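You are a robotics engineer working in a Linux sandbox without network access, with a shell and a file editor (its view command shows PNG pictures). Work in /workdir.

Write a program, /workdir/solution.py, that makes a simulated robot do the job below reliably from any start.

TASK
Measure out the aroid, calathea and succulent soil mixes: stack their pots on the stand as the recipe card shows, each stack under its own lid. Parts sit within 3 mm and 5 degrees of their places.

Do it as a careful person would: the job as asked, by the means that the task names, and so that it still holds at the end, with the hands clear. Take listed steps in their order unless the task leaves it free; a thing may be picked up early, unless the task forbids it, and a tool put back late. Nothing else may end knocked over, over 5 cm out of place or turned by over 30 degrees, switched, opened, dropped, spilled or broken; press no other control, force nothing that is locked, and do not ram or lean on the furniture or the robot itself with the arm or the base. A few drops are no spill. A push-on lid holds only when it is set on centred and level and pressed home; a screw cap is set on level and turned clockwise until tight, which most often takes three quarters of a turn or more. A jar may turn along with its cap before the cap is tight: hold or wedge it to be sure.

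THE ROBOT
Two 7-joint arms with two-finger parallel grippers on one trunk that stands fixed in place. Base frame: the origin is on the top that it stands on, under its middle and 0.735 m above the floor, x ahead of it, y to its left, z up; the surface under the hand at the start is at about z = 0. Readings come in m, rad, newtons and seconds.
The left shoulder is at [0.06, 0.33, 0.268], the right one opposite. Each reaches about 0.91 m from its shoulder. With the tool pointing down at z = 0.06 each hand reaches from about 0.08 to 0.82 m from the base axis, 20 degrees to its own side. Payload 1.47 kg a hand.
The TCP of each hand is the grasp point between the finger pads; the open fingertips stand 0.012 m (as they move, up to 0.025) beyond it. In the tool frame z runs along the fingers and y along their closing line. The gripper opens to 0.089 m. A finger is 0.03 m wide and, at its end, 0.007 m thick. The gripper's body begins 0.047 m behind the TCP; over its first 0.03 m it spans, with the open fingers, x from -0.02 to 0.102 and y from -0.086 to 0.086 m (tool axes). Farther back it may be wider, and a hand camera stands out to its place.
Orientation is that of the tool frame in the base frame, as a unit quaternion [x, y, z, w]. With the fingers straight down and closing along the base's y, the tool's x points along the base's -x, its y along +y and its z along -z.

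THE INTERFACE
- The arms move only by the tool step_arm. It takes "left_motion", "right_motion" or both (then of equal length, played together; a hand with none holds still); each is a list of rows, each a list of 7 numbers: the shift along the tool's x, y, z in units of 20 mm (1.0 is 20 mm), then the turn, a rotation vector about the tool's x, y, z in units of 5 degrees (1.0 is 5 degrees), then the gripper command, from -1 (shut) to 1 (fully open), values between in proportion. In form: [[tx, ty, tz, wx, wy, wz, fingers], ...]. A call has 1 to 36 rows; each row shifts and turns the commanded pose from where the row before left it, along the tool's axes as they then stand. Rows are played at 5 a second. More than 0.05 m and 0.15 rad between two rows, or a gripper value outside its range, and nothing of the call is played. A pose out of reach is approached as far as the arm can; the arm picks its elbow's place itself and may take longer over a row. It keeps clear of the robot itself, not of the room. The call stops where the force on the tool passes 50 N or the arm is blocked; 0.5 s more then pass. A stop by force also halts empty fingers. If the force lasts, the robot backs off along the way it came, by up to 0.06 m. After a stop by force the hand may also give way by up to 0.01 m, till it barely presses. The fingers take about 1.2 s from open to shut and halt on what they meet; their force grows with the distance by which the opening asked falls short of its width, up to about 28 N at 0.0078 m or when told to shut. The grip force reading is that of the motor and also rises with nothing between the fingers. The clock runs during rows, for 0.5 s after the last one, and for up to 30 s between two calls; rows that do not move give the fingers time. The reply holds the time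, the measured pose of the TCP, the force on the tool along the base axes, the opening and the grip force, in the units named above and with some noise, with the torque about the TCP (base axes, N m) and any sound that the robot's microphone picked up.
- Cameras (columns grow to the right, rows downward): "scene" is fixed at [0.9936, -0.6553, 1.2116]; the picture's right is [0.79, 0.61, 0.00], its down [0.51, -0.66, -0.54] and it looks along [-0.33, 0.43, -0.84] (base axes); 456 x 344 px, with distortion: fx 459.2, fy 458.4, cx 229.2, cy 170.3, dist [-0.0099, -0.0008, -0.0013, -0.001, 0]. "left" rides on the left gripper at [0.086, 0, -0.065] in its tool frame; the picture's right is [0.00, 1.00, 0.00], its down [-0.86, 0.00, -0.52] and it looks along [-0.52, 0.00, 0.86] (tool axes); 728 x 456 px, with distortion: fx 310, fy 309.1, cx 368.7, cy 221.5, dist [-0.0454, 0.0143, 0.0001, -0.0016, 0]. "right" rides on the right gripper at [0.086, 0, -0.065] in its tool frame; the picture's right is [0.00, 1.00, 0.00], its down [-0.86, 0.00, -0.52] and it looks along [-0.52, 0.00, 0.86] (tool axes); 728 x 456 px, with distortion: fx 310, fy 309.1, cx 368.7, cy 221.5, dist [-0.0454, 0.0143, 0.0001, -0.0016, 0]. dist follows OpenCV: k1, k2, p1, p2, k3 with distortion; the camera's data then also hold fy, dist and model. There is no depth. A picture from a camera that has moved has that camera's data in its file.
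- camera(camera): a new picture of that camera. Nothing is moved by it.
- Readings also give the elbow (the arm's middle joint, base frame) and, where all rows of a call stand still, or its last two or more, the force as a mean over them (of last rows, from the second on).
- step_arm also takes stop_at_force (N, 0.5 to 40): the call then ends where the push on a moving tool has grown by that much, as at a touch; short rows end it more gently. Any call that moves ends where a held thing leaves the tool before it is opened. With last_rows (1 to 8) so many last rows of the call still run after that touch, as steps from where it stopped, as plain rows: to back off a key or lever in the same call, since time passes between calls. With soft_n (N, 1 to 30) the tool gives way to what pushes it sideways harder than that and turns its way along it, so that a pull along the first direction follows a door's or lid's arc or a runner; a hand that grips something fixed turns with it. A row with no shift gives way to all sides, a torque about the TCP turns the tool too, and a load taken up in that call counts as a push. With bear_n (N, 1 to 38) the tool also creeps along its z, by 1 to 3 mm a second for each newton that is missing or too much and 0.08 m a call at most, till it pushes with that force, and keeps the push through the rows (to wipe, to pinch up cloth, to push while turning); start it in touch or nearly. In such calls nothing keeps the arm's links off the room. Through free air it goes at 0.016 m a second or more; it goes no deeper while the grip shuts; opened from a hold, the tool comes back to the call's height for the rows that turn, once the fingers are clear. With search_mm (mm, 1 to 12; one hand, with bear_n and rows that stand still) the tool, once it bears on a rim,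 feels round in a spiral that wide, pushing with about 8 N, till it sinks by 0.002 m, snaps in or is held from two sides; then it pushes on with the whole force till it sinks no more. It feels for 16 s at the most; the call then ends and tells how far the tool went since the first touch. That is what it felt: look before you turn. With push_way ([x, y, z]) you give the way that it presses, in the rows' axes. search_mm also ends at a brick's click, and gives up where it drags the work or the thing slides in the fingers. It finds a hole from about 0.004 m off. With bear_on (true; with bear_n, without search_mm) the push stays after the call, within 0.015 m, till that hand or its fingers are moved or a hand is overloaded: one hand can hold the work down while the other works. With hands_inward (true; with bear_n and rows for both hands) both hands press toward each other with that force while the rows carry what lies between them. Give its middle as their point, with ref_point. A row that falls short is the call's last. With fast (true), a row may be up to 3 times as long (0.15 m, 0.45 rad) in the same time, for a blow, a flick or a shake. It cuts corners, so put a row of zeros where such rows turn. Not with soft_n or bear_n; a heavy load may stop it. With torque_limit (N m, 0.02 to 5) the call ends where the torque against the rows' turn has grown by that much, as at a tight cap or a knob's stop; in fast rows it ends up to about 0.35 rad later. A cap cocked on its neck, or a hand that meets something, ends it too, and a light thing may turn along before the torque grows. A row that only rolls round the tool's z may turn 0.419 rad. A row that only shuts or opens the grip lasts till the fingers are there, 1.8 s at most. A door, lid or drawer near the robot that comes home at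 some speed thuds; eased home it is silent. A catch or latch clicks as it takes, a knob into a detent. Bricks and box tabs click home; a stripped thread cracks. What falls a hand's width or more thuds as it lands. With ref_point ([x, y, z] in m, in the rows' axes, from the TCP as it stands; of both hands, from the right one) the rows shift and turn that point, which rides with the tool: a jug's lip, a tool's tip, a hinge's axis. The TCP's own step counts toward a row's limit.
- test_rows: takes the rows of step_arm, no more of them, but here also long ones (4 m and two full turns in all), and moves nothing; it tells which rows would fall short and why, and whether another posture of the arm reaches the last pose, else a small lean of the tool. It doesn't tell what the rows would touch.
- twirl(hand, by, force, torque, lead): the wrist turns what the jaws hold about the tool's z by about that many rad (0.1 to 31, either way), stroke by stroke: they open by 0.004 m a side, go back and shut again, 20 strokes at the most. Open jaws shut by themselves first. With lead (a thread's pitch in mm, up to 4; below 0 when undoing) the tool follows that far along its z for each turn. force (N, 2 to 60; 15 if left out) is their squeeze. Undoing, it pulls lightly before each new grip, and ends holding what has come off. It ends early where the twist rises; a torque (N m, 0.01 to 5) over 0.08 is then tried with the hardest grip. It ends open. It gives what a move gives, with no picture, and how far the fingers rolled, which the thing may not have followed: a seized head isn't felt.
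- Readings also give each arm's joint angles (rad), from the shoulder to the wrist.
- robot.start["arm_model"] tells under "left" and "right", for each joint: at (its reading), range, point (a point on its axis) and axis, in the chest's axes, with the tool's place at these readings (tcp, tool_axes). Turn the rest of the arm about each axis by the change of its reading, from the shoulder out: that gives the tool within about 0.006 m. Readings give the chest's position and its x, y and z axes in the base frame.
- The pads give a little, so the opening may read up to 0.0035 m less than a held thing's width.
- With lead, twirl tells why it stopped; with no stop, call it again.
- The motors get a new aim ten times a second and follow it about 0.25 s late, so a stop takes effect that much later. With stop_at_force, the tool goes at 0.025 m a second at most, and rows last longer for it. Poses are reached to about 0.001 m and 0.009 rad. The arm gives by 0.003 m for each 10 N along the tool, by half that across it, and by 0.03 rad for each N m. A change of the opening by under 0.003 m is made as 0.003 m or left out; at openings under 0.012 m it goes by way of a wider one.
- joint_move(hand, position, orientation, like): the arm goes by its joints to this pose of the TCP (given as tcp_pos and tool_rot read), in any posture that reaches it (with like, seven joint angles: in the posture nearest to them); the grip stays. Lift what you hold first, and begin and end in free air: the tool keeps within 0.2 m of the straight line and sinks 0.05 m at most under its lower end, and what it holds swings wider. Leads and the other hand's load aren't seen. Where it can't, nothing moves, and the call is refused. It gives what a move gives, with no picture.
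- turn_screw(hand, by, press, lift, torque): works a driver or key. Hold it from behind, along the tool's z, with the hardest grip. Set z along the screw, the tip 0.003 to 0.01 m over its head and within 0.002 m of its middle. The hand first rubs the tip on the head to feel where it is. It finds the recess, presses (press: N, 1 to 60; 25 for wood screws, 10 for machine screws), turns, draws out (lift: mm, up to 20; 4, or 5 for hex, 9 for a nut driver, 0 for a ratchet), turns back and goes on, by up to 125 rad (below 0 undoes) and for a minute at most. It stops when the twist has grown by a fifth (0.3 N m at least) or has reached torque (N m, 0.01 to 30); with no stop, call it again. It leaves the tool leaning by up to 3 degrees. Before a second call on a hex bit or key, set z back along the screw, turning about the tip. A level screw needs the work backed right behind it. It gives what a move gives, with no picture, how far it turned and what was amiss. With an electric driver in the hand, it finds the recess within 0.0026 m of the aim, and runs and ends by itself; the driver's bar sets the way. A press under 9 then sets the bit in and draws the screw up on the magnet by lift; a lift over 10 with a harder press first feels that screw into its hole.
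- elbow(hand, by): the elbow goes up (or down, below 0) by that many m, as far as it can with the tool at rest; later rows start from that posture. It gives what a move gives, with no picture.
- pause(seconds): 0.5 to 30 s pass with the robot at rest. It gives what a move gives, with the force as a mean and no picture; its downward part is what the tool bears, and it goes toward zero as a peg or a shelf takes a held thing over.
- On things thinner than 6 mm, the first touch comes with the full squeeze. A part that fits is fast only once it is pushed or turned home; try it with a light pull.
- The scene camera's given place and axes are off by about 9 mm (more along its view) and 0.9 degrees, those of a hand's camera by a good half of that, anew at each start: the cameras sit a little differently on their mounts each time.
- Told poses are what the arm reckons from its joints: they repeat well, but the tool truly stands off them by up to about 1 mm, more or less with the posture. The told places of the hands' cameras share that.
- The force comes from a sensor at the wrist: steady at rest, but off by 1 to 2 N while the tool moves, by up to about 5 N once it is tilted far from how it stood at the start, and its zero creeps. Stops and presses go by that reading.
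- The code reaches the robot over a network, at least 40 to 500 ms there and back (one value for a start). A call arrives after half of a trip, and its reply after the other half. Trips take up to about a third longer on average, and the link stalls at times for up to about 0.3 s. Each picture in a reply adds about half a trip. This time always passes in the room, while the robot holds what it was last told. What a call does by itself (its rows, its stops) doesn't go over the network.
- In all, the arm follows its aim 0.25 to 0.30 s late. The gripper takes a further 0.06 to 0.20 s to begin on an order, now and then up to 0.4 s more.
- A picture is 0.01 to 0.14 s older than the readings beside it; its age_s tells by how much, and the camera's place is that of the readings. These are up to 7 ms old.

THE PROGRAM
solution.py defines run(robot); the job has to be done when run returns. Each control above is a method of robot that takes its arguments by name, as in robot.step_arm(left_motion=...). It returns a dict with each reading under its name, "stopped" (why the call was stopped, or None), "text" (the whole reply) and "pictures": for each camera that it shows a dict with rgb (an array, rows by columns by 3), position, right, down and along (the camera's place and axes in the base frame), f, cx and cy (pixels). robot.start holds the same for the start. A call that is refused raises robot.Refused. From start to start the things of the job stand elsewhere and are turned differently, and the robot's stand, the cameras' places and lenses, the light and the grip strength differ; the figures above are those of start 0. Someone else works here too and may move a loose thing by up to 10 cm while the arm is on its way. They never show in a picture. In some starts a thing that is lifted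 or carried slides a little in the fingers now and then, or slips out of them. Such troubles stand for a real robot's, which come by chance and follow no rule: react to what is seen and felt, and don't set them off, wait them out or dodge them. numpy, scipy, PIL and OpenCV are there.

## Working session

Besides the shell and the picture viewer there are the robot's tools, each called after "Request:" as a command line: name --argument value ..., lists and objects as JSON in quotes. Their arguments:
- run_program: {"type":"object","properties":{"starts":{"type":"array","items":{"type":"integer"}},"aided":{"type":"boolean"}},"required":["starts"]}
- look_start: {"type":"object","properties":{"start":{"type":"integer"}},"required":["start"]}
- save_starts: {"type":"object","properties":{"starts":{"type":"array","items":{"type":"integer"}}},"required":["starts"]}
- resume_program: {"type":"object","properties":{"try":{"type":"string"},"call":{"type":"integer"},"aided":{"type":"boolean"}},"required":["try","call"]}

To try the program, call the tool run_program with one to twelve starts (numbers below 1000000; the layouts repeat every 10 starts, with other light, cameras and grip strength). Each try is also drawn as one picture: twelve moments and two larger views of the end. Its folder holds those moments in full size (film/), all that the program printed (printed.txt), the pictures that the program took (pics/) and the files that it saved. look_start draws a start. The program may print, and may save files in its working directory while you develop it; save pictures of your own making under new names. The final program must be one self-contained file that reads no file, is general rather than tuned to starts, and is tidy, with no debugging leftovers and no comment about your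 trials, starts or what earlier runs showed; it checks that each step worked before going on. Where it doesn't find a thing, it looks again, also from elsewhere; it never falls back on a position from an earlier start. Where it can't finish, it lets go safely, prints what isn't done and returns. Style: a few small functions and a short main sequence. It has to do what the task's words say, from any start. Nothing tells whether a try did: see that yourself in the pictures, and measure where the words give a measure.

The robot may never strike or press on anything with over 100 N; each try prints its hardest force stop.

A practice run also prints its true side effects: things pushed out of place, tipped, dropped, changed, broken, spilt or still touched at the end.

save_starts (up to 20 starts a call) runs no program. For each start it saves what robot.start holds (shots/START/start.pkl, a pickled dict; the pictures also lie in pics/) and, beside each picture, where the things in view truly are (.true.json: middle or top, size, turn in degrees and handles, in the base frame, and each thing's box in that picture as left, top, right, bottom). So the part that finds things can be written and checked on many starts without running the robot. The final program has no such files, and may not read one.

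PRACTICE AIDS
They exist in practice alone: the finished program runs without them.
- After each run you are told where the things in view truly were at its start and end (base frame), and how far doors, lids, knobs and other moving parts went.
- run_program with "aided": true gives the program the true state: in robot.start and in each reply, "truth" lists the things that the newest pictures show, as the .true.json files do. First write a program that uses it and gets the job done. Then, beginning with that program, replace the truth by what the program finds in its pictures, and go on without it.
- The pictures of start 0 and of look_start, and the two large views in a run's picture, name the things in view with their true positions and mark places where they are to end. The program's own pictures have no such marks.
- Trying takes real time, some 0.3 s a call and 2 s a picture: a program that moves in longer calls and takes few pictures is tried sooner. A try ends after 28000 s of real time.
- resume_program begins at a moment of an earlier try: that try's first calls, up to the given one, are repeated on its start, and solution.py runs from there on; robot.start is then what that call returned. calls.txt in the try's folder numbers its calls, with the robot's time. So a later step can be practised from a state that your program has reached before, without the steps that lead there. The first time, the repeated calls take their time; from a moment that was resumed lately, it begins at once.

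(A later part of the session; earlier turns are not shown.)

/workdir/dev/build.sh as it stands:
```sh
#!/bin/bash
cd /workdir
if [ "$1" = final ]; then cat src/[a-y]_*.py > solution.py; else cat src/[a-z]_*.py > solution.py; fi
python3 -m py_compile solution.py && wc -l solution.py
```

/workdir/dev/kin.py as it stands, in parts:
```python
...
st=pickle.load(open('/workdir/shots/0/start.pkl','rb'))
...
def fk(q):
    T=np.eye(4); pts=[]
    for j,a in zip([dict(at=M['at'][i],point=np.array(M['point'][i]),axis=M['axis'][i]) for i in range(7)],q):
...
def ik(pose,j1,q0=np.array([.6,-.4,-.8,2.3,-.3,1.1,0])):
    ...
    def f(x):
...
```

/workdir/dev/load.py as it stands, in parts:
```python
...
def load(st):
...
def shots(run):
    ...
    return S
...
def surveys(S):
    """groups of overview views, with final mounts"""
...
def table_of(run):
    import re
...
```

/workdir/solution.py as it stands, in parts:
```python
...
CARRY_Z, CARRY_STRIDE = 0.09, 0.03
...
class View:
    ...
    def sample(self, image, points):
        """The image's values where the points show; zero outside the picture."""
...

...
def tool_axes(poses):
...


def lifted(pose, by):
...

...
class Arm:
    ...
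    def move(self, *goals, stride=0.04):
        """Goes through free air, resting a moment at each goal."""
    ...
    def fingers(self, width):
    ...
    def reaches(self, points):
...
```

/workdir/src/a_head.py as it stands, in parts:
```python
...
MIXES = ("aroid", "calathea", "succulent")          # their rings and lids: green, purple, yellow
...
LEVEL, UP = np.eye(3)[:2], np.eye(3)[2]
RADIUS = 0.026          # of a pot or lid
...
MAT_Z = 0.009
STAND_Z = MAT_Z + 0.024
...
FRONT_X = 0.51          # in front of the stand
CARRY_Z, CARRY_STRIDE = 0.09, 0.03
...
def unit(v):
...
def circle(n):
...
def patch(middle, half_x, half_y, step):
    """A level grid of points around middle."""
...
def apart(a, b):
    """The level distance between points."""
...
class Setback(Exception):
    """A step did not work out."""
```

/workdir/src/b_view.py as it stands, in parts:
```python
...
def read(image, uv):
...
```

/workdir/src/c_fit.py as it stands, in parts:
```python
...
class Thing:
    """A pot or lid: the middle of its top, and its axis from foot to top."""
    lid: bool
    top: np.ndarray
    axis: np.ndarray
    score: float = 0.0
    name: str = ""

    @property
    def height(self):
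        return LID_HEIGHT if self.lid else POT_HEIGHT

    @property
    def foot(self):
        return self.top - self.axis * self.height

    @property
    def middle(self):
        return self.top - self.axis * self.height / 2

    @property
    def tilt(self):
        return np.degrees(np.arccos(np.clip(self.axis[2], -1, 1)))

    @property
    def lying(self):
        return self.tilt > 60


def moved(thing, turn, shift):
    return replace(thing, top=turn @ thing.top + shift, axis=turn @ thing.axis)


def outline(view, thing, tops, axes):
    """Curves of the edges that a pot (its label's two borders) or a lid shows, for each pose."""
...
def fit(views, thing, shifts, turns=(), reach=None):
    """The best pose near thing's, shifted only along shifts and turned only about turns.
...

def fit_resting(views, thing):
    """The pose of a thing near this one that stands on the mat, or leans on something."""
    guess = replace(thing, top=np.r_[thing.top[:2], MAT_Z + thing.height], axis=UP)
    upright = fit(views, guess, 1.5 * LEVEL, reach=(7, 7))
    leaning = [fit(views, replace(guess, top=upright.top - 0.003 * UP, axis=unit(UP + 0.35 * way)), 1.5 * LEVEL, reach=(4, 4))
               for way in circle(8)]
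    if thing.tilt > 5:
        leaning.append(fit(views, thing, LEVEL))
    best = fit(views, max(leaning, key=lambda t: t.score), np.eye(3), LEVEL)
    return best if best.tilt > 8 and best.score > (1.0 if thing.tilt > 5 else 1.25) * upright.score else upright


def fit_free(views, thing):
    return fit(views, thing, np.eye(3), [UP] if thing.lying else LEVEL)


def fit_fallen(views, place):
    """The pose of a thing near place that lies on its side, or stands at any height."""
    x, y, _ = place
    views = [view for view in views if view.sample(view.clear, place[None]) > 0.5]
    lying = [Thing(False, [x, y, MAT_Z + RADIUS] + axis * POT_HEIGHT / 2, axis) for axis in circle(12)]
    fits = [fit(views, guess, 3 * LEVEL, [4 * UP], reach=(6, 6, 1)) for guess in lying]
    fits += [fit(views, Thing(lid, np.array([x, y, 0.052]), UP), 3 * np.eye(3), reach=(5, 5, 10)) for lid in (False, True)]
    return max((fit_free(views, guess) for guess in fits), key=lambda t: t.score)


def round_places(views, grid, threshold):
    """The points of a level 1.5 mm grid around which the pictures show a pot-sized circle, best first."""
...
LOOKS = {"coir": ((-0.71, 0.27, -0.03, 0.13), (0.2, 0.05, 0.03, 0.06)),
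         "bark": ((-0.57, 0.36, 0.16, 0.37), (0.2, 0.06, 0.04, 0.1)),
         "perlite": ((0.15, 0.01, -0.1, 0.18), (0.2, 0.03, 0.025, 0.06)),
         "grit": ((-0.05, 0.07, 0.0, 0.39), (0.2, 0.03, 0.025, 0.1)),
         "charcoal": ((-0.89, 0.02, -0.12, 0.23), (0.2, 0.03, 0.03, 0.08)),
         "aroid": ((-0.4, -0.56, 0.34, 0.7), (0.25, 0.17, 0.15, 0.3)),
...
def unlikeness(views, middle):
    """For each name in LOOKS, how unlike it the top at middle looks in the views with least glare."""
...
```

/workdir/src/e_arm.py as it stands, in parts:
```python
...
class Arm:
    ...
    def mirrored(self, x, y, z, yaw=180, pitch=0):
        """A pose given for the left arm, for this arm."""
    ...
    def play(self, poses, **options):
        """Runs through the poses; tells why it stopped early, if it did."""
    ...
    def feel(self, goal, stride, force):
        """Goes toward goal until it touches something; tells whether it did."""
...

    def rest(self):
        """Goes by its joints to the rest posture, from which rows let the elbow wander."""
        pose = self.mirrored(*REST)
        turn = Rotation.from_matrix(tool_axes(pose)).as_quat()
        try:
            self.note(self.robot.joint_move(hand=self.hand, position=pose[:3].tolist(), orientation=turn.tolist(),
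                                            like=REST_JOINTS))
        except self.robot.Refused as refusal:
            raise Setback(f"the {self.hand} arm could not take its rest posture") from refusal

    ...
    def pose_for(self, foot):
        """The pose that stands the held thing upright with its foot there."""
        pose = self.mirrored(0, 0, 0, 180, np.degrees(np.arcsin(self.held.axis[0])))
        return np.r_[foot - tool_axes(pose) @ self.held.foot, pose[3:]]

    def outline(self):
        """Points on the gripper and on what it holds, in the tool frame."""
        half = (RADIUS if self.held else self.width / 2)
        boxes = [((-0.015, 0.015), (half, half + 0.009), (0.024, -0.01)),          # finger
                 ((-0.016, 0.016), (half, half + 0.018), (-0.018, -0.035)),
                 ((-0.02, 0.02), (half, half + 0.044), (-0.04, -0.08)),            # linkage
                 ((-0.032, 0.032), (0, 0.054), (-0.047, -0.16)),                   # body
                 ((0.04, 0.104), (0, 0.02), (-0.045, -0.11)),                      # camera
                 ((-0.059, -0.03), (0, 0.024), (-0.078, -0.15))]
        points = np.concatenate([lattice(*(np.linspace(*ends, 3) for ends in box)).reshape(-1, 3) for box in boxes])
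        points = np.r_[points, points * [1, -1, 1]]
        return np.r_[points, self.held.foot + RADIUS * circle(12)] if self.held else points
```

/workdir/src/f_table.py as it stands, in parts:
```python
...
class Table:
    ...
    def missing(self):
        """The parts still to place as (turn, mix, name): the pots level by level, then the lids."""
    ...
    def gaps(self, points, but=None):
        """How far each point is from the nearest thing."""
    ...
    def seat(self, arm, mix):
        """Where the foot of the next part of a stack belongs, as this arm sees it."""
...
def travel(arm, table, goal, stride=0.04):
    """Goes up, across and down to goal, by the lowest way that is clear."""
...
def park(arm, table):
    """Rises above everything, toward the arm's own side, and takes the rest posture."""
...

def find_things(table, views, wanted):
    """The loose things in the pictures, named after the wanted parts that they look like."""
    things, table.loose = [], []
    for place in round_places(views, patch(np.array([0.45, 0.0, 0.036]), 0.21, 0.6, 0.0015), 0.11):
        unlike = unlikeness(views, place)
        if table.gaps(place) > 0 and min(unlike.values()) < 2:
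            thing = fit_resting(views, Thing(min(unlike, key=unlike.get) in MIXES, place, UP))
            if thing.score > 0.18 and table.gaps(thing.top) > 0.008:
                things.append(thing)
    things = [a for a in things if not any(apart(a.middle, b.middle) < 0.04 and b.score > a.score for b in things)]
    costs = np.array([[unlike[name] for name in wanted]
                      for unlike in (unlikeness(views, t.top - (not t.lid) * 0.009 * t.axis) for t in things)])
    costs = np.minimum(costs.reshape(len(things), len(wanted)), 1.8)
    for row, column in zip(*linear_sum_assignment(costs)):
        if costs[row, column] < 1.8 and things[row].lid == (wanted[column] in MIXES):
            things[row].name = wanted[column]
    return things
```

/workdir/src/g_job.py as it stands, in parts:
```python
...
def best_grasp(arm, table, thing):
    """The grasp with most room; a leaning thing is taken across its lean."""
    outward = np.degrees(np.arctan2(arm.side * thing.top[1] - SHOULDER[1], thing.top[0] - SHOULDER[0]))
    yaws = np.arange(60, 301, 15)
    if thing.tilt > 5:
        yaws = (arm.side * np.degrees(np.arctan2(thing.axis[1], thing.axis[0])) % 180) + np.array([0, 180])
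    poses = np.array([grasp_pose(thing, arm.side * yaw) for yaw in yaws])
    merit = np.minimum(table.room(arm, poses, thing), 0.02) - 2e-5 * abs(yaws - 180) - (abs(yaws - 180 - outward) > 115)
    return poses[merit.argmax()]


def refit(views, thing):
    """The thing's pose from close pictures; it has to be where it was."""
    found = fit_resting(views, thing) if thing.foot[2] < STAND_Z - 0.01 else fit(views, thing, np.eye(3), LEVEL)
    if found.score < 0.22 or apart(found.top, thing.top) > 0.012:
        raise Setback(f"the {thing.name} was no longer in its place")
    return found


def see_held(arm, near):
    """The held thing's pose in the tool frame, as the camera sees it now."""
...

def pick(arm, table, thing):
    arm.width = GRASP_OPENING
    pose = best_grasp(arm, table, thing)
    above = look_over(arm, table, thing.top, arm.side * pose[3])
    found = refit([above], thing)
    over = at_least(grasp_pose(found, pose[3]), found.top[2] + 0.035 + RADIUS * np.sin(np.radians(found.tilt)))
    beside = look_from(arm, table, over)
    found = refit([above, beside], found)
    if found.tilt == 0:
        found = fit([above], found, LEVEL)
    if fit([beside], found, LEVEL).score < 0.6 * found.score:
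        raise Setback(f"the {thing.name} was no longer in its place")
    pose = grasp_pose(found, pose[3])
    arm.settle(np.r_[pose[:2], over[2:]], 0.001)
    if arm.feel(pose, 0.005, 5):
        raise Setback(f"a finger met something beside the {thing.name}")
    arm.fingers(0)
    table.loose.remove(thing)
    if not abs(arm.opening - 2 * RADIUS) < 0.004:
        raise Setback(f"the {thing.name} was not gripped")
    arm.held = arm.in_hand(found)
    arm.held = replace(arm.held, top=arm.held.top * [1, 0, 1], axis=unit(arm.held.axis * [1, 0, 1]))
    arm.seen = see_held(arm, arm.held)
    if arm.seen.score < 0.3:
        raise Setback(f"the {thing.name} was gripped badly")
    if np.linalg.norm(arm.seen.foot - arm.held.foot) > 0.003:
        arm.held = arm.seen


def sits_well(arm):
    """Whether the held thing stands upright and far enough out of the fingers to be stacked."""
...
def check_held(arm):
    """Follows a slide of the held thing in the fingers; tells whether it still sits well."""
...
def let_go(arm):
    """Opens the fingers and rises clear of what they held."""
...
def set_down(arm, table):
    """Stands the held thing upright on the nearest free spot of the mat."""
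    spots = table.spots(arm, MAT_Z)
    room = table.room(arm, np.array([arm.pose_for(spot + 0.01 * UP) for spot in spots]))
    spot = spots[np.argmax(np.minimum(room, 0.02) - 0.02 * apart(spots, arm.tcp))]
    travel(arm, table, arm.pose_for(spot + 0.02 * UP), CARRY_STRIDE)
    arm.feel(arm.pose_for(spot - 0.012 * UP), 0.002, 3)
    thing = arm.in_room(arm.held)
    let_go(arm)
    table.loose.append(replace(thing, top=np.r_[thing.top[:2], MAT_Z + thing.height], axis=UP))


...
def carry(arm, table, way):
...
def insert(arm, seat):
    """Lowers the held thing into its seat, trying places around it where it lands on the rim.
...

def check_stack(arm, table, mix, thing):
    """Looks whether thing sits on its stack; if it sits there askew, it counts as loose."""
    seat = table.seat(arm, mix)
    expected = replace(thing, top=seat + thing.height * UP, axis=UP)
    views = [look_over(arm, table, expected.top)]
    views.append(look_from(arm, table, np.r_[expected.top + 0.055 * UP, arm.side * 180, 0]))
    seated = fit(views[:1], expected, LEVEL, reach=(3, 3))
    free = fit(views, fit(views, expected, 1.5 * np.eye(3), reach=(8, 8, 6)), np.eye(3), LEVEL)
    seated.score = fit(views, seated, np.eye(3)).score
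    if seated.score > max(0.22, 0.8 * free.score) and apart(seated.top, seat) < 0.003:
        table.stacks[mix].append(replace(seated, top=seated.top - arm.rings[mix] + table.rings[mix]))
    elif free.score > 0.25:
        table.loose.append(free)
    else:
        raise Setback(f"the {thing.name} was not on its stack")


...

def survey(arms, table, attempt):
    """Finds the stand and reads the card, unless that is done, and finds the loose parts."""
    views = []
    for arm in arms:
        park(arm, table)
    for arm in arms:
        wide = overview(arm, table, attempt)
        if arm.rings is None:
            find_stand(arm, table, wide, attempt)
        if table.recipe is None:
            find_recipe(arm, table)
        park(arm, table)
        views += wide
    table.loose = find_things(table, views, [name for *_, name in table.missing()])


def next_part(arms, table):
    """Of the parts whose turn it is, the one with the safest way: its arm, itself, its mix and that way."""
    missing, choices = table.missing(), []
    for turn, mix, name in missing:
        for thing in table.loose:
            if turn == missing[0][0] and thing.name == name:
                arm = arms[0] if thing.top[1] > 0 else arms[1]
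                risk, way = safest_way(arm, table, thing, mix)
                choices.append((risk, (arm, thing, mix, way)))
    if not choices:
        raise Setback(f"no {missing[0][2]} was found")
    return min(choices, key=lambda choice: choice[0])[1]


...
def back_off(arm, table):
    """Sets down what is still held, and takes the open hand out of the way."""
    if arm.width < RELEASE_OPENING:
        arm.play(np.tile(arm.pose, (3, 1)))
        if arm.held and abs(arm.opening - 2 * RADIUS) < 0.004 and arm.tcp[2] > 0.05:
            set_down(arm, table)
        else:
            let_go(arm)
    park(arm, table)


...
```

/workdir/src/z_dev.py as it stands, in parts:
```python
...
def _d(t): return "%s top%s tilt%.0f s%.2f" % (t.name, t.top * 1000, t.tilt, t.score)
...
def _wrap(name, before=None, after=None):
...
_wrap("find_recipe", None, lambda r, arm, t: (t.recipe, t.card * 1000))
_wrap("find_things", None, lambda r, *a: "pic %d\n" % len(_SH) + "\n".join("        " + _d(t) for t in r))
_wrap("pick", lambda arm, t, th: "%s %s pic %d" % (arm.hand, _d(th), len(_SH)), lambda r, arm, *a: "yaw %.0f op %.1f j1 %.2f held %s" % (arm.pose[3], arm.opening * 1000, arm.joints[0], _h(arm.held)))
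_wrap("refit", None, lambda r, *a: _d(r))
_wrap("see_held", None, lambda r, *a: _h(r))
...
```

```bash
cd /workdir; python3 - <<'E'
def sub(p,a,b):
    s=open(p).read(); assert s.count(a)==1,(p,a,s.count(a)); open(p,'w').write(s.replace(a,b))
sub('src/c_fit.py','''        return self.tilt > 60

''','''        return self.tilt > 60

    @property
    def on_mat(self):
        """Whether it stands on the mat, rather than lying there or standing on something else."""
        return not self.lying and self.foot[2] < MAT_Z + 0.014

''')
sub('src/c_fit.py','''    best = fit(views, max(leaning, key=lambda t: t.score), np.eye(3), LEVEL)
''','''    best = fit_free(views, max(leaning, key=lambda t: t.score))
''')
sub('src/c_fit.py','''def fit_free(views, thing):
    return fit(views, thing, np.eye(3), [UP] if thing.lying else LEVEL)


''','')
sub('src/c_fit.py','''def fit_resting(''','''def fit_free(views, thing):
    return fit(views, thing, np.eye(3), [UP] if thing.lying else LEVEL)


def fit_resting(''')

sub('src/e_arm.py','''    def rest(self):''','''    def grips(self):
        """Whether the shut fingers have a pot or lid between them."""
        self.play(np.tile(self.pose, (3, 1)))
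        return abs(self.opening - 2 * RADIUS) < 0.004

    def rest(self):''')
sub('src/e_arm.py','''        """The pose that stands the held thing upright with its foot there."""
        pose = self.mirrored(0, 0, 0, 180, np.degrees(np.arcsin(self.held.axis[0])))
''','''        """The pose that stands the held thing with its foot there, upright enough not to tip over."""
        pitch = np.degrees(np.arctan2(self.held.axis[0], -self.held.axis[2]))
        pose = self.mirrored(0, 0, 0, 180, min(pitch, 58))
''')
sub('src/e_arm.py','''                 ((-0.059, -0.03), (0, 0.024), (-0.078, -0.15))]
''','''                 ((-0.059, -0.03), (0, 0.024), (-0.078, -0.15)),
                 ((-0.045, 0.045), (0, 0.045), (-0.2, -0.3))]                      # wrist
''')
sub('src/e_arm.py','''        return np.r_[points, self.held.foot + RADIUS * circle(12)] if self.held else points
''','''        return np.r_[points, self.held.foot + RADIUS * np.cross(self.held.axis, circle(12))] if self.held else points
''')

sub('src/f_table.py','''def find_things(table, views, wanted):
    """The loose things in the pictures, named after the wanted parts that they look like."""
    things, table.loose = [], []
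    for place in round_places(views, patch(np.array([0.45, 0.0, 0.036]), 0.21, 0.6, 0.0015), 0.11):
        unlike = unlikeness(views, place)
        if table.gaps(place) > 0 and min(unlike.values()) < 2:
            thing = fit_resting(views, Thing(min(unlike, key=unlike.get) in MIXES, place, UP))
            if thing.score > 0.18 and table.gaps(thing.top) > 0.008:
                things.append(thing)
    things = [a for a in things if not any(apart(a.middle, b.middle) < 0.04 and b.score > a.score for b in things)]
    costs = np.array([[unlike[name] for name in wanted]
                      for unlike in (unlikeness(views, t.top - (not t.lid) * 0.009 * t.axis) for t in things)])
    costs = np.minimum(costs.reshape(len(things), len(wanted)), 1.8)
    for row, column in zip(*linear_sum_assignment(costs)):
        if costs[row, column] < 1.8 and things[row].lid == (wanted[column] in MIXES):
            things[row].name = wanted[column]
    return things
''','''def find_thing(views, place):
    """The pot or lid that the pictures show near place, or None."""
    unlike = unlikeness(views, place)
    resting = fit_resting(views, Thing(min(unlike, key=unlike.get) in MIXES, place, UP))
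    if resting.score < 0.42:
        fallen = fit_fallen(views, place)
        if not fallen.on_mat and fallen.score > max(0.35, 1.25 * resting.score):
            return fallen
    return resting if resting.score > 0.18 and min(unlike.values()) < 2 else None


def find_things(table, views):
    """The loose things in the pictures, the best seen first."""
    places = round_places(views, patch(np.array([0.45, 0.0, 0.036]), 0.21, 0.6, 0.0015), 0.095)
    found = [find_thing(views, place) for place in places if table.gaps(place + 0.01 * UP) > 0]
    things = []
    for thing in sorted(filter(None, found), key=lambda thing: -thing.score):
        if table.gaps(np.array([thing.top, thing.middle])).max() > 0.008 and all(apart(thing.middle, other.middle) > 0.04 for other in things):
            things.append(thing)
    return things


def name_things(views, things, wanted):
    """Names the things after the wanted parts that they look like."""
    unlike = [unlikeness(views, thing.top - (not thing.lid) * 0.009 * thing.axis) for thing in things]
    costs = np.minimum([[costs[name] for name in wanted] for costs in unlike], 1.8).reshape(len(things), len(wanted))
    for row, column in zip(*linear_sum_assignment(costs)):
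        if costs[row, column] < 1.8 and things[row].lid == (wanted[column] in MIXES):
            things[row].name = wanted[column]
''')

sub('src/g_job.py','''    """The grasp with most room; a leaning thing is taken across its lean."""''','''    """The grasp with most room; a leaning thing is taken across its lean, a lying one with its top toward the camera."""''')
sub('src/g_job.py','''    yaws = np.arange(60, 301, 15)
    if thing.tilt > 5:
        yaws = (arm.side * np.degrees(np.arctan2(thing.axis[1], thing.axis[0])) % 180) + np.array([0, 180])
''','''    lean, yaws = arm.side * np.degrees(np.arctan2(thing.axis[1], thing.axis[0])), np.arange(60, 301, 15)
    if thing.tilt > 5:
        yaws = (lean + np.array([180] if thing.lying else [0, 180]) + 30) % 360 - 30
''')
sub('src/g_job.py','''fit_resting(views, thing) if thing.foot[2] < STAND_Z - 0.01 else fit(views, thing, np.eye(3), LEVEL)''','''(fit_resting if thing.on_mat else fit_free)(views, thing)''')
sub('src/g_job.py','''    arm.held = replace(arm.held, top=arm.held.top * [1, 0, 1], axis=unit(arm.held.axis * [1, 0, 1]))
    arm.seen = see_held(arm, arm.held)
    if arm.seen.score < 0.3:
        raise Setback(f"the {thing.name} was gripped badly")
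''','''    arm.held = replace(arm.held, top=arm.held.top * [1, 0, 1], axis=unit(arm.held.axis * [1, 0, 1]))


def check_grip(arm):
    """Takes a first look at the held thing."""
    arm.seen = see_held(arm, arm.held)
    if arm.seen.score < 0.3:
        raise Setback(f"the {arm.held.name} was gripped badly")
''')
sub('src/g_job.py','''    spots = table.spots(arm, MAT_Z)
''','''    spots = table.spots(arm, MAT_Z)
    spots = spots[(spots[:, 0] > FRONT_X) | (arm.held.axis[0] < 0.5)]       # a slanted hand needs room behind it
''')
sub('src/g_job.py','''arm.pose_for(spot + 0.02 * UP), CARRY_STRIDE)''','''arm.pose_for(spot + 0.025 * UP), CARRY_STRIDE)''')
sub('src/g_job.py','''    free = fit(views, fit(views, expected, 1.5 * np.eye(3), reach=(8, 8, 6)), np.eye(3), LEVEL)
    seated.score = fit(views, seated, np.eye(3)).score
    if seated.score > max(0.22, 0.8 * free.score) and apart(seated.top, seat) < 0.003:
        table.stacks[mix].append(replace(seated, top=seated.top - arm.rings[mix] + table.rings[mix]))
    elif free.score > 0.25:
''','''    upright = fit(views, seated, np.eye(3))
    free = fit_free(views, fit(views, expected, 1.5 * np.eye(3), reach=(8, 8, 6)))
    in_place = apart(seated.top, seat) < 0.003 and abs(upright.top[2] - expected.top[2]) < 0.005
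    if in_place and upright.score > max(0.24, 0.8 * free.score):
        table.stacks[mix].append(replace(seated, top=seated.top - arm.rings[mix] + table.rings[mix]))
    elif free.score > 0.25 and free.top[2] > expected.top[2] - 0.005:
''')
sub('src/g_job.py','''    table.loose = find_things(table, views, [name for *_, name in table.missing()])
''','''    table.loose = []
    table.loose = find_things(table, views)
    name_things(views, [thing for thing in table.loose if thing.on_mat], [name for *_, name in table.missing()])
''')
sub('src/g_job.py','''def next_part(''','''def arm_for(arms, thing):
    return arms[0] if thing.top[1] > 0 else arms[1]


def stand_up(arms, table):
    """Stands a fallen thing on the mat if a part is lacking; tells whether it did."""
    fallen = [thing for thing in table.loose if not thing.on_mat]
    if not fallen or sum(thing.name in LOOKS for thing in table.loose) == len(table.missing()):
        return False
    arm = arm_for(arms, fallen[0])
    pick(arm, table, fallen[0])
    set_down(arm, table)
    return True


def next_part(''')
sub('src/g_job.py','''                arm = arms[0] if thing.top[1] > 0 else arms[1]
''','''                arm = arm_for(arms, thing)
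''')
sub('src/g_job.py','''    pick(arm, table, thing)
    if sits_well(arm):
        carry(arm, table, way)
    if check_held(arm) and insert(arm, table.seat(arm, mix)):
        let_go(arm)
''','''    pick(arm, table, thing)
    check_grip(arm)
    if sits_well(arm):
        carry(arm, table, way)
    if check_held(arm) and deliver(arm, table.seat(arm, mix)):
        let_go(arm)
''')
sub('src/g_job.py','''def check_stack(''','''def deliver(arm, seat):
    """Tells whether the held thing may be on its stack: inserted, or slipped out over it."""
    try:
        return insert(arm, seat)
    except Setback:
        if arm.grips():
            raise
        return True


def check_stack(''')
sub('src/g_job.py','''    survey(arms, table, attempt)
    for _ in''','''    survey(arms, table, attempt)
    if stand_up(arms, table):
        survey(arms, table, attempt)
    for _ in''')
sub('src/g_job.py','''        arm.play(np.tile(arm.pose, (3, 1)))
        if arm.held and abs(arm.opening - 2 * RADIUS) < 0.004 and arm.tcp[2] > 0.05:
''','''        if arm.grips() and arm.held and arm.tcp[2] > 0.05:
''')
sub('src/c_fit.py','''    name: str = ""''','''    name: str = "part"''')
sub('src/z_dev.py','''_wrap("find_things", None, lambda r, *a: "pic %d\\n" % len(_SH) + "\\n".join("        " + _d(t) for t in r))''','''_wrap("survey", None, lambda r, arms, t, *a: "pic %d\\n" % len(_SH) + "\\n".join("        " + _d(t) for t in t.loose))''')
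E
dev/build.sh
cat > dev/b8.py <<'E'
exec(open('/workdir/dev/load.py').read())
import re
for run in sys.argv[1:]:
  S=shots(run); SS=surveys(S); log=open(f'/workdir/runs/{run}/log.txt').read()
  picks=[int(x) for x in re.findall(r"find_things -> pic (\d+)",log)]
  for k,V in enumerate(SS):
    tb=table_of(run)
    parts=log.split('find_things')
    if k<len(parts)-1 and not run.startswith('011'):
      for n,name,top in re.findall(r"check_stack -> n=(\d) (\w+) top\[(.*?)\]",'find_things'.join(parts[:k+1])):
        top=np.array(top.split(),float)/1000; tb.stacks[apart(tb.rings,top).argmin()].append(Thing(name in MIXES,top,UP,name=name))
    t0=time.process_time(); F=find_things(tb,V); want=[n for *_,n in tb.missing()]; name_things(V,[f for f in F if f.on_mat],want)
    print(run,k,'want',len(want),'named',sum(f.name in LOOKS for f in F),'%.0fs'%(time.process_time()-t0),[("fallen" if not f.on_mat else f.name,(f.middle*1000).round().tolist(),round(f.tilt),round(float(f.score),2)) for f in F if f.name not in LOOKS or f.score<0.3],flush=True)
E
(python3 dev/b8.py 011_start56 011_start57 013_start7{0,1,2,3,4,5} 013_start86 > v/o1.txt &  python3 dev/b8.py 011_start58 011_start59 013_start7{6,7,8,9} 013_start87 > v/o2.txt; wait); cat v/o1.txt v/o2.txt | sed 's/\.0\([],]\)/\1/g'
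```

```text
1026 solution.py
Still running in the background as job /tmp/bash_jobs.1000/a3e36ddf9c3b (pid 5032).
```

```bash
cat /tmp/bash_jobs.1000/a3e36ddf9c3b/stdout /tmp/bash_jobs.1000/a3e36ddf9c3b/stderr | cut -c1-420
```

```text
1026 solution.py
011_start56 0 want 17 named 17 52s []
011_start56 1 want 17 named 14 46s [('fallen', [644, 526, 32], 90, 0.58), ('fallen', [612, 193, 33], 90, 0.47)]
011_start56 2 want 17 named 14 66s [('fallen', [643, 526, 34], 90, 0.62), ('fallen', [611, 193, 32], 90, 0.44)]
011_start57 0 want 17 named 17 52s []
011_start57 1 want 17 named 7 57s [('fallen', [584, -260, 60], 12, 0.61), ('fallen', [520, 311, 46], 2, 0.54), ('fallen', [483, 194, 59], 8, 0.48), ('fallen', [503, -165, 59], 9, 0.47), ('fallen', [401, 101, 33], 90, 0.45)]
011_start57 2 want 17 named 7 58s [('fallen', [584, -260, 60], 10, 0.63), ('fallen', [519, 311, 46], 1, 0.52), ('fallen', [483, 195, 59], 9, 0.48), ('fallen', [502, -165, 59], 10, 0.43), ('fallen', [401, 101, 33], 90, 0.39)]
013_start70 0 want 17 named 17 58s []
013_start71 0 want 17 named 17 53s [('perlite', [385, -381, 27], 0, 0.28), ('part', [299, 197, 25], 29, 0.2)]
013_start72 0 want 17 named 17 44s [('perlite', [389, -190, 27], 0, 0.26)]
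013_start73 0 want 17 named 17 51s []
013_start73 1 want 8 named 8 16s []
013_start74 0 want 17 named 17 47s []
013_start75 0 want 17 named 17 45s []
013_start86 0 want 17 named 17 45s []
013_start86 1 want 9 named 9 15s []
013_start86 2 want 1 named 1 11s []
011_start58 0 want 17 named 17 43s []
011_start58 1 want 17 named 12 44s [('fallen', [576, 146, 56], 7, 0.56), ('fallen', [482, -166, 33], 90, 0.5), ('fallen', [507, 13, 60], 11, 0.48)]
011_start58 2 want 17 named 12 53s [('fallen', [575, 148, 60], 11, 0.6), ('fallen', [482, -166, 32], 90, 0.53), ('fallen', [507, 13, 59], 11, 0.46), ('perlite', [568, -507, 27], 0, 0.29)]
011_start59 0 want 17 named 17 53s []
011_start59 1 want 17 named 12 51s [('fallen', [505, 263, 60], 10, 0.59), ('fallen', [579, -299, 34], 90, 0.48), ('fallen', [594, -154, 34], 90, 0.46)]
011_start59 2 want 17 named 12 58s [('fallen', [505, 263, 59], 11, 0.64), ('fallen', [595, -154, 34], 90, 0.44), ('fallen', [580, -298, 34], 90, 0.44), ('part', [293, 204, 13], 17, 0.21)]
013_start76 0 want 17 named 17 54s [('perlite', [389, -90, 27], 0, 0.29)]
013_start76 1 want 15 named 15 31s []
013_start77 0 want 17 named 17 45s []
013_start77 1 want 3 named 3 8s [('part', [677, 508, 31], 26, 0.19)]
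013_start78 0 want 17 named 17 36s []
013_start79 0 want 17 named 17 49s []
013_start87 0 want 17 named 17 49s []
013_start87 1 want 11 named 11 19s []
013_start87 2 want 1 named 1 2s []
```

```bash
cd /workdir; python3 - <<'E'
def sub(p,a,b):
    s=open(p).read(); assert s.count(a)==1,(p,a,s.count(a)); open(p,'w').write(s.replace(a,b))
sub('src/c_fit.py','''    views = [view for view in views if view.sample(view.clear, place[None]) > 0.5]
''','')
sub('src/f_table.py','''    unlike = unlikeness(views, place)
    resting =''','''    views = [view for view in views if view.sample(view.clear, place[None]) > 0.5]
    if not views:
        return None
    unlike = unlikeness(views, place)
    resting =''')
E
cat > dev/x_fall.py <<'E'

_build = build
def build(arms, table, attempt):
    if attempt: return _build(arms, table, attempt)
    survey(arms, table, 0)
    rng = np.random.default_rng(int(abs(arms[0].mount[0]) * 1e7))
    pots = [t for t in table.loose if not t.lid and t.tilt == 0 and t.name in LOOKS]; rng.shuffle(pots)
    for k in range(3):
        a = pots.pop(); arm = arm_for(arms, a)
        pick(arm, table, a)
        if k < 2:
            spots = table.spots(arm, MAT_Z); spots = spots[(spots[:, 0] > 0.5) & (spots[:, 0] < 0.58) & (spots[:, 1] * arm.side > 0.05)]
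            spot = spots[np.argmax(table.gaps(spots + 0.1 * UP * 0.3) + 0 * spots[:, 0])]
            spot = spots[np.argmax(np.min([apart(spots, t.top) for t in table.loose], 0))]
            travel(arm, table, np.r_[spot[:2], 0.12, arm.side * 180, 0])
            yaw = rng.uniform(100, 220)
            arm.move(np.r_[spot[:2], 0.12, arm.side * yaw, 0])
            d = tool_axes(arm.pose)[:, 0]; pitch = 66 if k == 0 else -62
            z = 0.07 if k == 0 else 0.095
            arm.move(np.r_[spot[:2], 0.14, arm.side * yaw, pitch if k == 0 else -50], np.r_[spot[:2], z if k == 0 else 0.125, arm.side * yaw, pitch if k == 0 else -50])
            arm.held = None; arm.fingers(0.075); arm.move(lifted(arm.pose, 0.1))
        else:
            b = [t for t in table.loose if arm.reaches(t.top) and t.top[0] > 0.46 and t.name in LOOKS][0]
            spot = b.top + [0.006, 0.002, 0]
            travel(arm, table, np.r_[spot[:2], CARRY_Z, arm.side * 180, 0], CARRY_STRIDE)
            arm.held = None; arm.fingers(0.075); arm.move(lifted(arm.pose, 0.1))
        table.loose.append(replace(a, top=np.r_[spot[:2], 0.08]))
        park(arm, table)
    raise Setback("test mischief done")
E
dev/build.sh; cat dev/x_fall.py >> solution.py; python3 - <<'E'
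exec(open('/workdir/dev/kin.py').read().split('if __name__')[0])
p,r,pts=fk(st['left_joint angles']); print((pts-p)@r)
for pose in ([.53,.33,.045,180,58],[.53,.0,.045,180,58],[.61,.45,.045,180,58],[.53,-.1,.045,180,58]):
    for j1 in (0.4,0.8,1.2):
        q,c=ik(np.array(pose),j1); print(pose,q,"%.0e"%c,"elbow",fk(q)[2][3])
E
```

```text
1028 solution.py
[[ 0.31  0.21  0.04]
 [ 0.31  0.21  0.04]
 [ 0.37  0.3  -0.23]
 [ 0.33  0.28 -0.25]
 [ 0.06  0.05 -0.25]
 [ 0.06  0.05 -0.25]
 [-0.   -0.   -0.15]]
[0.53, 0.33, 0.045, 180, 58] [ 0.4   0.74 -0.41  2.69 -0.07 -1.26  0.3 ] 6e-25 elbow [0.28 0.26 0.45]
[0.53, 0.33, 0.045, 180, 58] [ 0.8   0.96 -0.82  2.68 -0.15 -1.29  0.71] 9e-29 elbow [0.27 0.17 0.41]
[0.53, 0.33, 0.045, 180, 58] [ 1.2   1.64 -1.24  2.64 -0.23 -1.44  1.55] 4e-22 elbow [0.21 0.08 0.23]
[0.53, 0.0, 0.045, 180, 58] [ 0.4   0.54  0.41  2.17 -2.08  0.88  2.54] 3e-17 elbow [0.23 0.24 0.49]
[0.53, 0.0, 0.045, 180, 58] [ 0.8   0.86  0.23  2.02  1.13 -1.02 -0.38] 2e-26 elbow [0.23 0.14 0.42]
[0.53, 0.0, 0.045, 180, 58] [ 1.2   0.85 -0.21  2.07  1.2  -0.77 -0.19] 2e-17 elbow [0.16 0.1  0.42]
[0.61, 0.45, 0.045, 180, 58] [ 0.4   1.07 -0.9   2.29 -0.49 -1.26  0.79] 1e-26 elbow [0.33 0.26 0.38]
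[0.61, 0.45, 0.045, 180, 58] [ 0.8   2.1  -1.56  2.25 -0.15 -1.55  1.94] 1e-04 elbow [0.27 0.19 0.12]
[0.61, 0.45, 0.045, 180, 58] [ 1.2  -3.19 -1.59  2.43  0.26 -1.32 -3.41] 2e-03 elbow [ 0.11  0.33 -0.02]
[0.53, -0.1, 0.045, 180, 58] [ 0.4   0.78  0.62  1.9  -1.97  1.07  2.34] 1e-22 elbow [0.27 0.21 0.45]
[0.53, -0.1, 0.045, 180, 58] [ 0.8   1.11  0.45  1.5   1.27 -1.14 -0.77] 9e-17 elbow [0.24 0.11 0.36]
[0.53, -0.1, 0.045, 180, 58] [ 1.2   1.04 -0.1   1.52  1.62 -0.81 -0.7 ] 4e-28 elbow [0.17 0.07 0.37]
```

```bash
cd /workdir; python3 - <<'E'
exec(open('/workdir/dev/kin.py').read().split('if __name__')[0])
def track(poses,q):
    for pose in poses:
        A=R.from_euler("ZY",[pose[3],pose[4]+180],degrees=True).as_matrix()
        def f(x):
            p,r,_=fk(x); return np.r_[p-pose[:3],0.3*R.from_matrix(r.T@A).as_rotvec(),1e-3*(x-q)]
        q=least_squares(f,q).x
    return q
q0=np.array([0.7,-0.34,-0.86,2.05,-0.26,1.33,-0.06]); rest=np.array([.46,.45,.3,180,0])
for yaw in (90,120,240,270):
  for x,y in ((.53,.42),(.53,.2),(.53,0),(.61,.3),(.61,.05)):
    a=np.array([x,y,.1,180,0]); b=np.array([x,y,.045,yaw,58])
    q=track(np.r_[np.linspace(rest,a,8),np.linspace(a,b,14)],q0); P=fk(q)[2]
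    print(yaw,x,y,q,'elbow',P[3],'wrist',P[5])
E
```

```text
90 0.53 0.42 [-0.25  0.77 -0.38  1.73  1.01  1.58 -2.68] elbow [0.29 0.41 0.44] wrist [0.5  0.59 0.23]
90 0.53 0.2 [ 0.09  0.56 -0.21  2.08  1.27  1.23 -2.61] elbow [0.26 0.32 0.49] wrist [0.49 0.37 0.23]
90 0.53 0 [-0.74  1.3   1.14  2.12 -0.29  0.23 -1.38] elbow [0.3  0.49 0.33] wrist [0.46 0.22 0.16]
90 0.61 0.3 [-0.21  0.79 -0.11  1.66  1.06  1.36 -2.48] elbow [0.3  0.39 0.44] wrist [0.56 0.48 0.23]
90 0.61 0.05 [-0.51  1.01  0.89  1.82  0.58  0.56 -2.03] elbow [0.31 0.42 0.4 ] wrist [0.54 0.24 0.2 ]
120 0.53 0.42 [-0.13  0.56 -0.47  2.15  1.41  1.3  -2.64] elbow [0.25 0.38 0.49] wrist [0.41 0.55 0.23]
120 0.53 0.2 [ 0.22  0.38 -0.24  2.39  1.85  0.94 -2.68] elbow [0.21 0.31 0.52] wrist [0.41 0.33 0.23]
120 0.53 0 [ 0.04  0.8   0.28  2.25 -0.77 -0.79 -0.08] elbow [0.3  0.31 0.44] wrist [0.4  0.21 0.11]
120 0.61 0.3 [-0.11  0.56 -0.14  2.07  1.55  1.01 -2.53] elbow [0.26 0.36 0.49] wrist [0.48 0.43 0.23]
120 0.61 0.05 [-0.64  1.16  0.97  2.16 -0.38 -0.3  -0.94] elbow [0.31 0.46 0.36] wrist [0.44 0.22 0.14]
240 0.53 0.42 [ 1.48  1.36 -1.08  2.43  1.06  0.11  0.8 ] elbow [0.13 0.04 0.31] wrist [0.36 0.24 0.13]
240 0.53 0.2 [ 1.76  1.21 -1.17  2.17  0.15  0.63  1.72] elbow [0.05 0.04 0.35] wrist [0.36 0.06 0.19]
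240 0.53 0 [ 1.59  1.25 -0.99  1.45  0.    1.18  1.93] elbow [0.1  0.04 0.33] wrist [ 0.37 -0.13  0.2 ]
240 0.61 0.3 [ 1.52  1.47 -1.22  2.08  0.62  0.48  1.25] elbow [0.13 0.04 0.28] wrist [0.44 0.14 0.16]
240 0.61 0.05 [ 1.46  1.39 -1.12  1.38  0.16  1.09  1.75] elbow [0.14 0.04 0.3 ] wrist [ 0.44 -0.09  0.19]
270 0.53 0.42 [ 1.39  1.46 -1.26  2.12  0.54  0.79  1.48] elbow [0.16 0.05 0.28] wrist [0.45 0.21 0.17]
270 0.53 0.2 [ 1.43  1.21 -1.07  1.69  0.13  1.25  1.98] elbow [0.14 0.06 0.35] wrist [0.46 0.01 0.2 ]
270 0.53 0 [ 1.02  1.52 -0.75  0.4   0.01  2.    2.23] elbow [0.24 0.1  0.24] wrist [ 0.46 -0.18  0.22]
270 0.61 0.3 [ 1.25  1.47 -1.26  1.6   0.38  1.14  1.69] elbow [0.2  0.07 0.28] wrist [0.53 0.1  0.18]
270 0.61 0.05 [ 0.9   1.53 -0.82  0.4   0.01  1.88  2.12] elbow [0.27 0.12 0.24] wrist [ 0.52 -0.12  0.21]
```

```bash
cd /workdir; python3 - <<'E'
def sub(p,a,b):
    s=open(p).read(); assert s.count(a)==1,(p,a,s.count(a)); open(p,'w').write(s.replace(a,b))
sub('src/c_fit.py','return self.tilt > 60','return abs(self.axis[2]) < 0.5')
sub('src/e_arm.py','''        """The pose that stands the held thing with its foot there, upright enough not to tip over."""
        pitch = np.degrees(np.arctan2(self.held.axis[0], -self.held.axis[2]))
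        pose = self.mirrored(0, 0, 0, 180, min(pitch, 58))
''','''        """The pose that stands the held thing with its foot there; one taken lying is tipped up till it rights itself."""
        yaw, pitch = (120, 55) if self.held.lying else (180, np.degrees(np.arcsin(self.held.axis[0])))
        pose = self.mirrored(0, 0, 0, yaw, pitch)
''')
sub('src/g_job.py','''    spots = spots[(spots[:, 0] > FRONT_X) | (arm.held.axis[0] < 0.5)]       # a slanted hand needs room behind it
''','''    if arm.held.lying:
        spots = spots[(spots[:, 0] > FRONT_X) & (arm.side * spots[:, 1] > 0.15)]      # there the arm can slant the hand
''')
E
cat > dev/x_fall.py <<'E'

_build = build
def build(arms, table, attempt):
    if attempt: return _build(arms, table, attempt)
    survey(arms, table, 0)
    rng = np.random.default_rng(int(abs(arms[0].mount[0]) * 1e7))
    pots = [t for t in table.loose if not t.lid and t.tilt == 0 and t.name in LOOKS]; rng.shuffle(pots)
    for k in range(3):
        a = pots.pop(); arm = arm_for(arms, a)
        pick(arm, table, a)
        if k < 2:
            spots = table.spots(arm, MAT_Z); spots = spots[(spots[:, 0] > 0.5) & (spots[:, 0] < 0.58) & (spots[:, 1] * arm.side > 0.15) & (abs(spots[:, 1] - table.rings[1, 1]) < 0.37)]
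            spot = spots[np.argmax(np.min([apart(spots, t.top) for t in table.loose], 0))]
            yaw = rng.choice([90, 110, 130, 260])
            travel(arm, table, np.r_[spot[:2], 0.14, arm.side * yaw, 0])
            arm.move(np.r_[spot[:2], 0.14, arm.side * yaw, 75])
            arm.feel(np.r_[spot[:2], 0.075, arm.side * yaw, 75], 0.005, 4)
            arm.held = None; arm.fingers(0.075); arm.move(lifted(arm.pose, 0.1))
        else:
            b = [t for t in table.loose if arm.reaches(t.top) and t.top[0] > 0.46 and t.name in LOOKS and t.top[2] < 0.05][0]
            spot = b.top + [0.006, 0.002, 0]
            travel(arm, table, np.r_[spot[:2], CARRY_Z, arm.side * 180, 0], CARRY_STRIDE)
            arm.held = None; arm.fingers(0.075); arm.move(lifted(arm.pose, 0.1))
        table.loose.append(replace(a, top=np.r_[spot[:2], 0.08]))
        park(arm, table)
    raise Setback("test mischief done")
E
dev/build.sh; cat dev/x_fall.py >> solution.py
```

```text
1029 solution.py
```

Request:
run_program --starts '[90,91,93]' --aided true

```text
start 90: the program ran to its end; ended at 2550 s after 1191 calls; force stops 0; side effects: none; picture: runs/014_start90/film.png
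truly, at the start (base frame, m): coco coir pot middle [0.566, -0.177, 0.027], turned -103.0 degrees; orchid bark pot middle [0.529, 0.101, 0.027], turned -161.0 degrees; perlite pot middle [0.556, 0.446, 0.027], turned -2.0 degrees; orchid bark pot middle [0.561, -0.421, 0.027], turned 147.0 degrees; charcoal pot middle [0.624, 0.124, 0.027], turned -23.0 degrees; aroid lid middle [0.438, 0.31, 0.019], turned -87.0 degrees; coco coir pot middle [0.474, -0.215, 0.027], turned -104.0 degrees; coco coir pot middle [0.392, 0.424, 0.027], turned -96.0 degrees; orchid bark pot middle [0.343, -0.315, 0.027], turned -92.0 degrees; coco coir pot middle [0.474, 0.196, 0.027], turned 177.0 degrees; perlite pot middle [0.636, 0.042, 0.027], turned -20.0 degrees; calathea lid middle [0.566, 0.201, 0.019], turned 178.0 degrees; grit pot middle [0.358, 0.212, 0.027], turned -92.0 degrees; coco coir pot middle [0.32, 0.289, 0.025], turned 104.0 degrees; grit pot middle [0.538, -0.039, 0.027], turned 153.0 degrees; perlite pot middle [0.388, -0.19, 0.027], turned -59.0 degrees
truly, at the end (base frame, m): coco coir pot middle [0.401, 0.015, 0.081], turned -87.0 degrees; orchid bark pot middle [0.402, -0.078, 0.081], turned -161.0 degrees; perlite pot middle [0.401, 0.014, 0.171], turned -3.0 degrees; orchid bark pot middle [0.401, 0.015, 0.111], turned 102.0 degrees; charcoal pot middle [0.402, -0.078, 0.171], turned -23.0 degrees; aroid lid middle [0.402, -0.078, 0.193], turned -87.0 degrees; coco coir pot middle [0.402, -0.078, 0.051], turned -163.0 degrees; coco coir pot middle [0.401, 0.014, 0.141], turned -33.0 degrees; orchid bark pot middle [0.402, -0.078, 0.141], turned 123.0 degrees; coco coir pot middle [0.402, 0.015, 0.051], turned 132.0 degrees; perlite pot middle [0.402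, -0.078, 0.111], turned 24.0 degrees; calathea lid middle [0.402, 0.014, 0.193], turned 178.0 degrees; grit pot middle [0.402, 0.106, 0.051], turned -32.0 degrees; coco coir pot middle [0.402, 0.106, 0.081], turned 105.0 degrees; grit pot middle [0.402, 0.106, 0.111], turned 35.0 degrees; perlite pot middle [0.402, 0.107, 0.141], turned 30.0 degrees
Setback: test mischief done.
Setback: no coir was found.
Setback: no coir was found.
Setback: no coir was found.
Setback: a place was out of reach.
Setback: no grit was found.
Setback: no grit was found.
Setback: no grit was found.
The three stacks stand under their lids.

start 91: the program ran to its end; ended at 2837 s after 1152 calls; force stops 0; side effects: none; picture: runs/014_start91/film.png
truly, at the start (base frame, m): coco coir pot middle [0.527, -0.18, 0.027], turned -11.0 degrees; orchid bark pot middle [0.377, 0.321, 0.027], turned 36.0 degrees; perlite pot middle [0.508, 0.438, 0.027], turned -36.0 degrees; orchid bark pot middle [0.623, -0.275, 0.027], turned 24.0 degrees; charcoal pot middle [0.527, 0.086, 0.027], turned -12.0 degrees; aroid lid middle [0.36, 0.414, 0.019], turned -129.0 degrees; coco coir pot middle [0.537, -0.282, 0.027], turned 9.0 degrees; coco coir pot middle [0.62, 0.213, 0.027], turned 167.0 degrees; orchid bark pot middle [0.596, -0.384, 0.027], turned 91.0 degrees; coco coir pot middle [0.495, 0.319, 0.027], turned 90.0 degrees; perlite pot middle [0.56, -0.107, 0.027], turned 89.0 degrees; calathea lid middle [0.634, -0.052, 0.019], turned -18.0 degrees; grit pot middle [0.633, 0.395, 0.027], turned 35.0 degrees; coco coir pot middle [0.633, 0.086, 0.027], turned -2.0 degrees; grit pot middle [0.382, -0.238, 0.027], turned -14.0 degrees; perlite pot middle [0.384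, -0.381, 0.027], turned -139.0 degrees
truly, at the end (base frame, m): coco coir pot middle [0.402, 0.016, 0.081], turned 33.0 degrees; orchid bark pot middle [0.401, -0.076, 0.081], turned 81.0 degrees; perlite pot middle [0.533, 0.315, 0.06], turned -94.0 degrees; orchid bark pot middle [0.403, 0.016, 0.111], turned 99.0 degrees; charcoal pot middle [0.527, 0.086, 0.027], turned -12.0 degrees; aroid lid middle [0.36, 0.414, 0.019], turned -129.0 degrees; coco coir pot middle [0.402, 0.107, 0.081], turned -81.0 degrees; coco coir pot middle [0.401, -0.076, 0.051], turned 168.0 degrees; orchid bark pot middle [0.596, -0.384, 0.027], turned 91.0 degrees; coco coir pot middle [0.532, 0.315, 0.027], turned 87.0 degrees; perlite pot middle [0.556, -0.352, 0.035], turned 139.0 degrees; calathea lid middle [0.634, -0.052, 0.019], turned -18.0 degrees; grit pot middle [0.402, 0.107, 0.051], turned 35.0 degrees; coco coir pot middle [0.402, 0.016, 0.051], turned -1.0 degrees; grit pot middle [0.402, 0.107, 0.111], turned -14.0 degrees; perlite pot middle [0.56, -0.218, 0.035], turned -43.0 degrees
Setback: test mischief done.
Setback: the coir was no longer in its place.
Setback: the coir was no longer in its place.
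Setback: the coir was no longer in its place.
Setback: the coir was no longer in its place.
Setback: the coir was no longer in its place.
Setback: the coir was no longer in its place.
Setback: no perlite was found.
Setback: no perlite was found.
Setback: the perlite was not gripped.
Not done: perlite for aroid, bark for aroid, coir for calathea, perlite for succulent, charcoal for aroid, perlite for calathea, aroid for aroid, calathea for calathea, succulent for succulent.

start 93: the program ran to its end; ended at 4914 s after 2212 calls; force stops 0; side effects: none; picture: runs/014_start93/film.png
truly, at the start (base frame, m): coco coir pot middle [0.635, -0.254, 0.027], turned 180.0 degrees; orchid bark pot middle [0.49, 0.261, 0.027], turned -30.0 degrees; perlite pot middle [0.633, 0.311, 0.027], turned 13.0 degrees; orchid bark pot middle [0.539, -0.274, 0.027], turned -95.0 degrees; charcoal pot middle [0.629, 0.08, 0.027], turned 104.0 degrees; aroid lid middle [0.503, 0.42, 0.019], turned 17.0 degrees; coco coir pot middle [0.342, -0.368, 0.027], turned 7.0 degrees; coco coir pot middle [0.357, 0.322, 0.027], turned 90.0 degrees; orchid bark pot middle [0.374, -0.203, 0.027], turned -12.0 degrees; coco coir pot middle [0.389, 0.22, 0.027], turned -109.0 degrees; perlite pot middle [0.477, -0.174, 0.027], turned -128.0 degrees; calathea lid middle [0.527, 0.115, 0.019], turned 65.0 degrees; grit pot middle [0.616, 0.401, 0.027], turned 22.0 degrees; coco coir pot middle [0.59, 0.229, 0.027], turned -170.0 degrees; grit pot middle [0.598, -0.386, 0.027], turned -163.0 degrees; perlite pot middle [0.57, -0.109, 0.027], turned 87.0 degrees
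truly, at the end (base frame, m): coco coir pot middle [0.401, 0.015, 0.051], turned 165.0 degrees; orchid bark pot middle [0.401, -0.077, 0.081], turned -30.0 degrees; perlite pot middle [0.633, 0.311, 0.027], turned 13.0 degrees; orchid bark pot middle [0.401, 0.016, 0.111], turned -65.0 degrees; charcoal pot middle [0.629, 0.08, 0.027], turned 104.0 degrees; aroid lid middle [0.389, 0.415, 0.019], turned -170.0 degrees; coco coir pot middle [0.401, 0.016, 0.081], turned 7.0 degrees; coco coir pot middle [0.376, 0.415, 0.047], turned 107.0 degrees; orchid bark pot middle [0.402, -0.077, 0.141], turned 48.0 degrees; coco coir pot middle [0.402, 0.107, 0.081], turned 160.0 degrees; perlite pot middle [0.402, 0.108, 0.141], turned -160.0 degrees; calathea lid middle [0.527, 0.115, 0.019], turned 65.0 degrees; grit pot middle [0.402, 0.107, 0.051], turned 59.0 degrees; coco coir pot middle [0.402, -0.077, 0.051], turned 176.0 degrees; grit pot middle [0.402, 0.108, 0.111], turned 33.0 degrees; perlite pot middle [0.401, -0.077, 0.111], turned 58.0 degrees
Setback: test mischief done.
Setback: the grit was no longer in its place.
Setback: no grit was found.
Setback: the parts kept sitting badly in the fingers.
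Setback: the parts kept sitting badly in the fingers.
Setback: no coir was found.
Setback: the parts kept sitting badly in the fingers.
Setback: the parts kept sitting badly in the fingers.
Setback: the parts kept sitting badly in the fingers.
Setback: the parts kept sitting badly in the fingers.
Not done: coir for calathea, charcoal for aroid, perlite for calathea, aroid for aroid, calathea for calathea, succulent for succulent.
```

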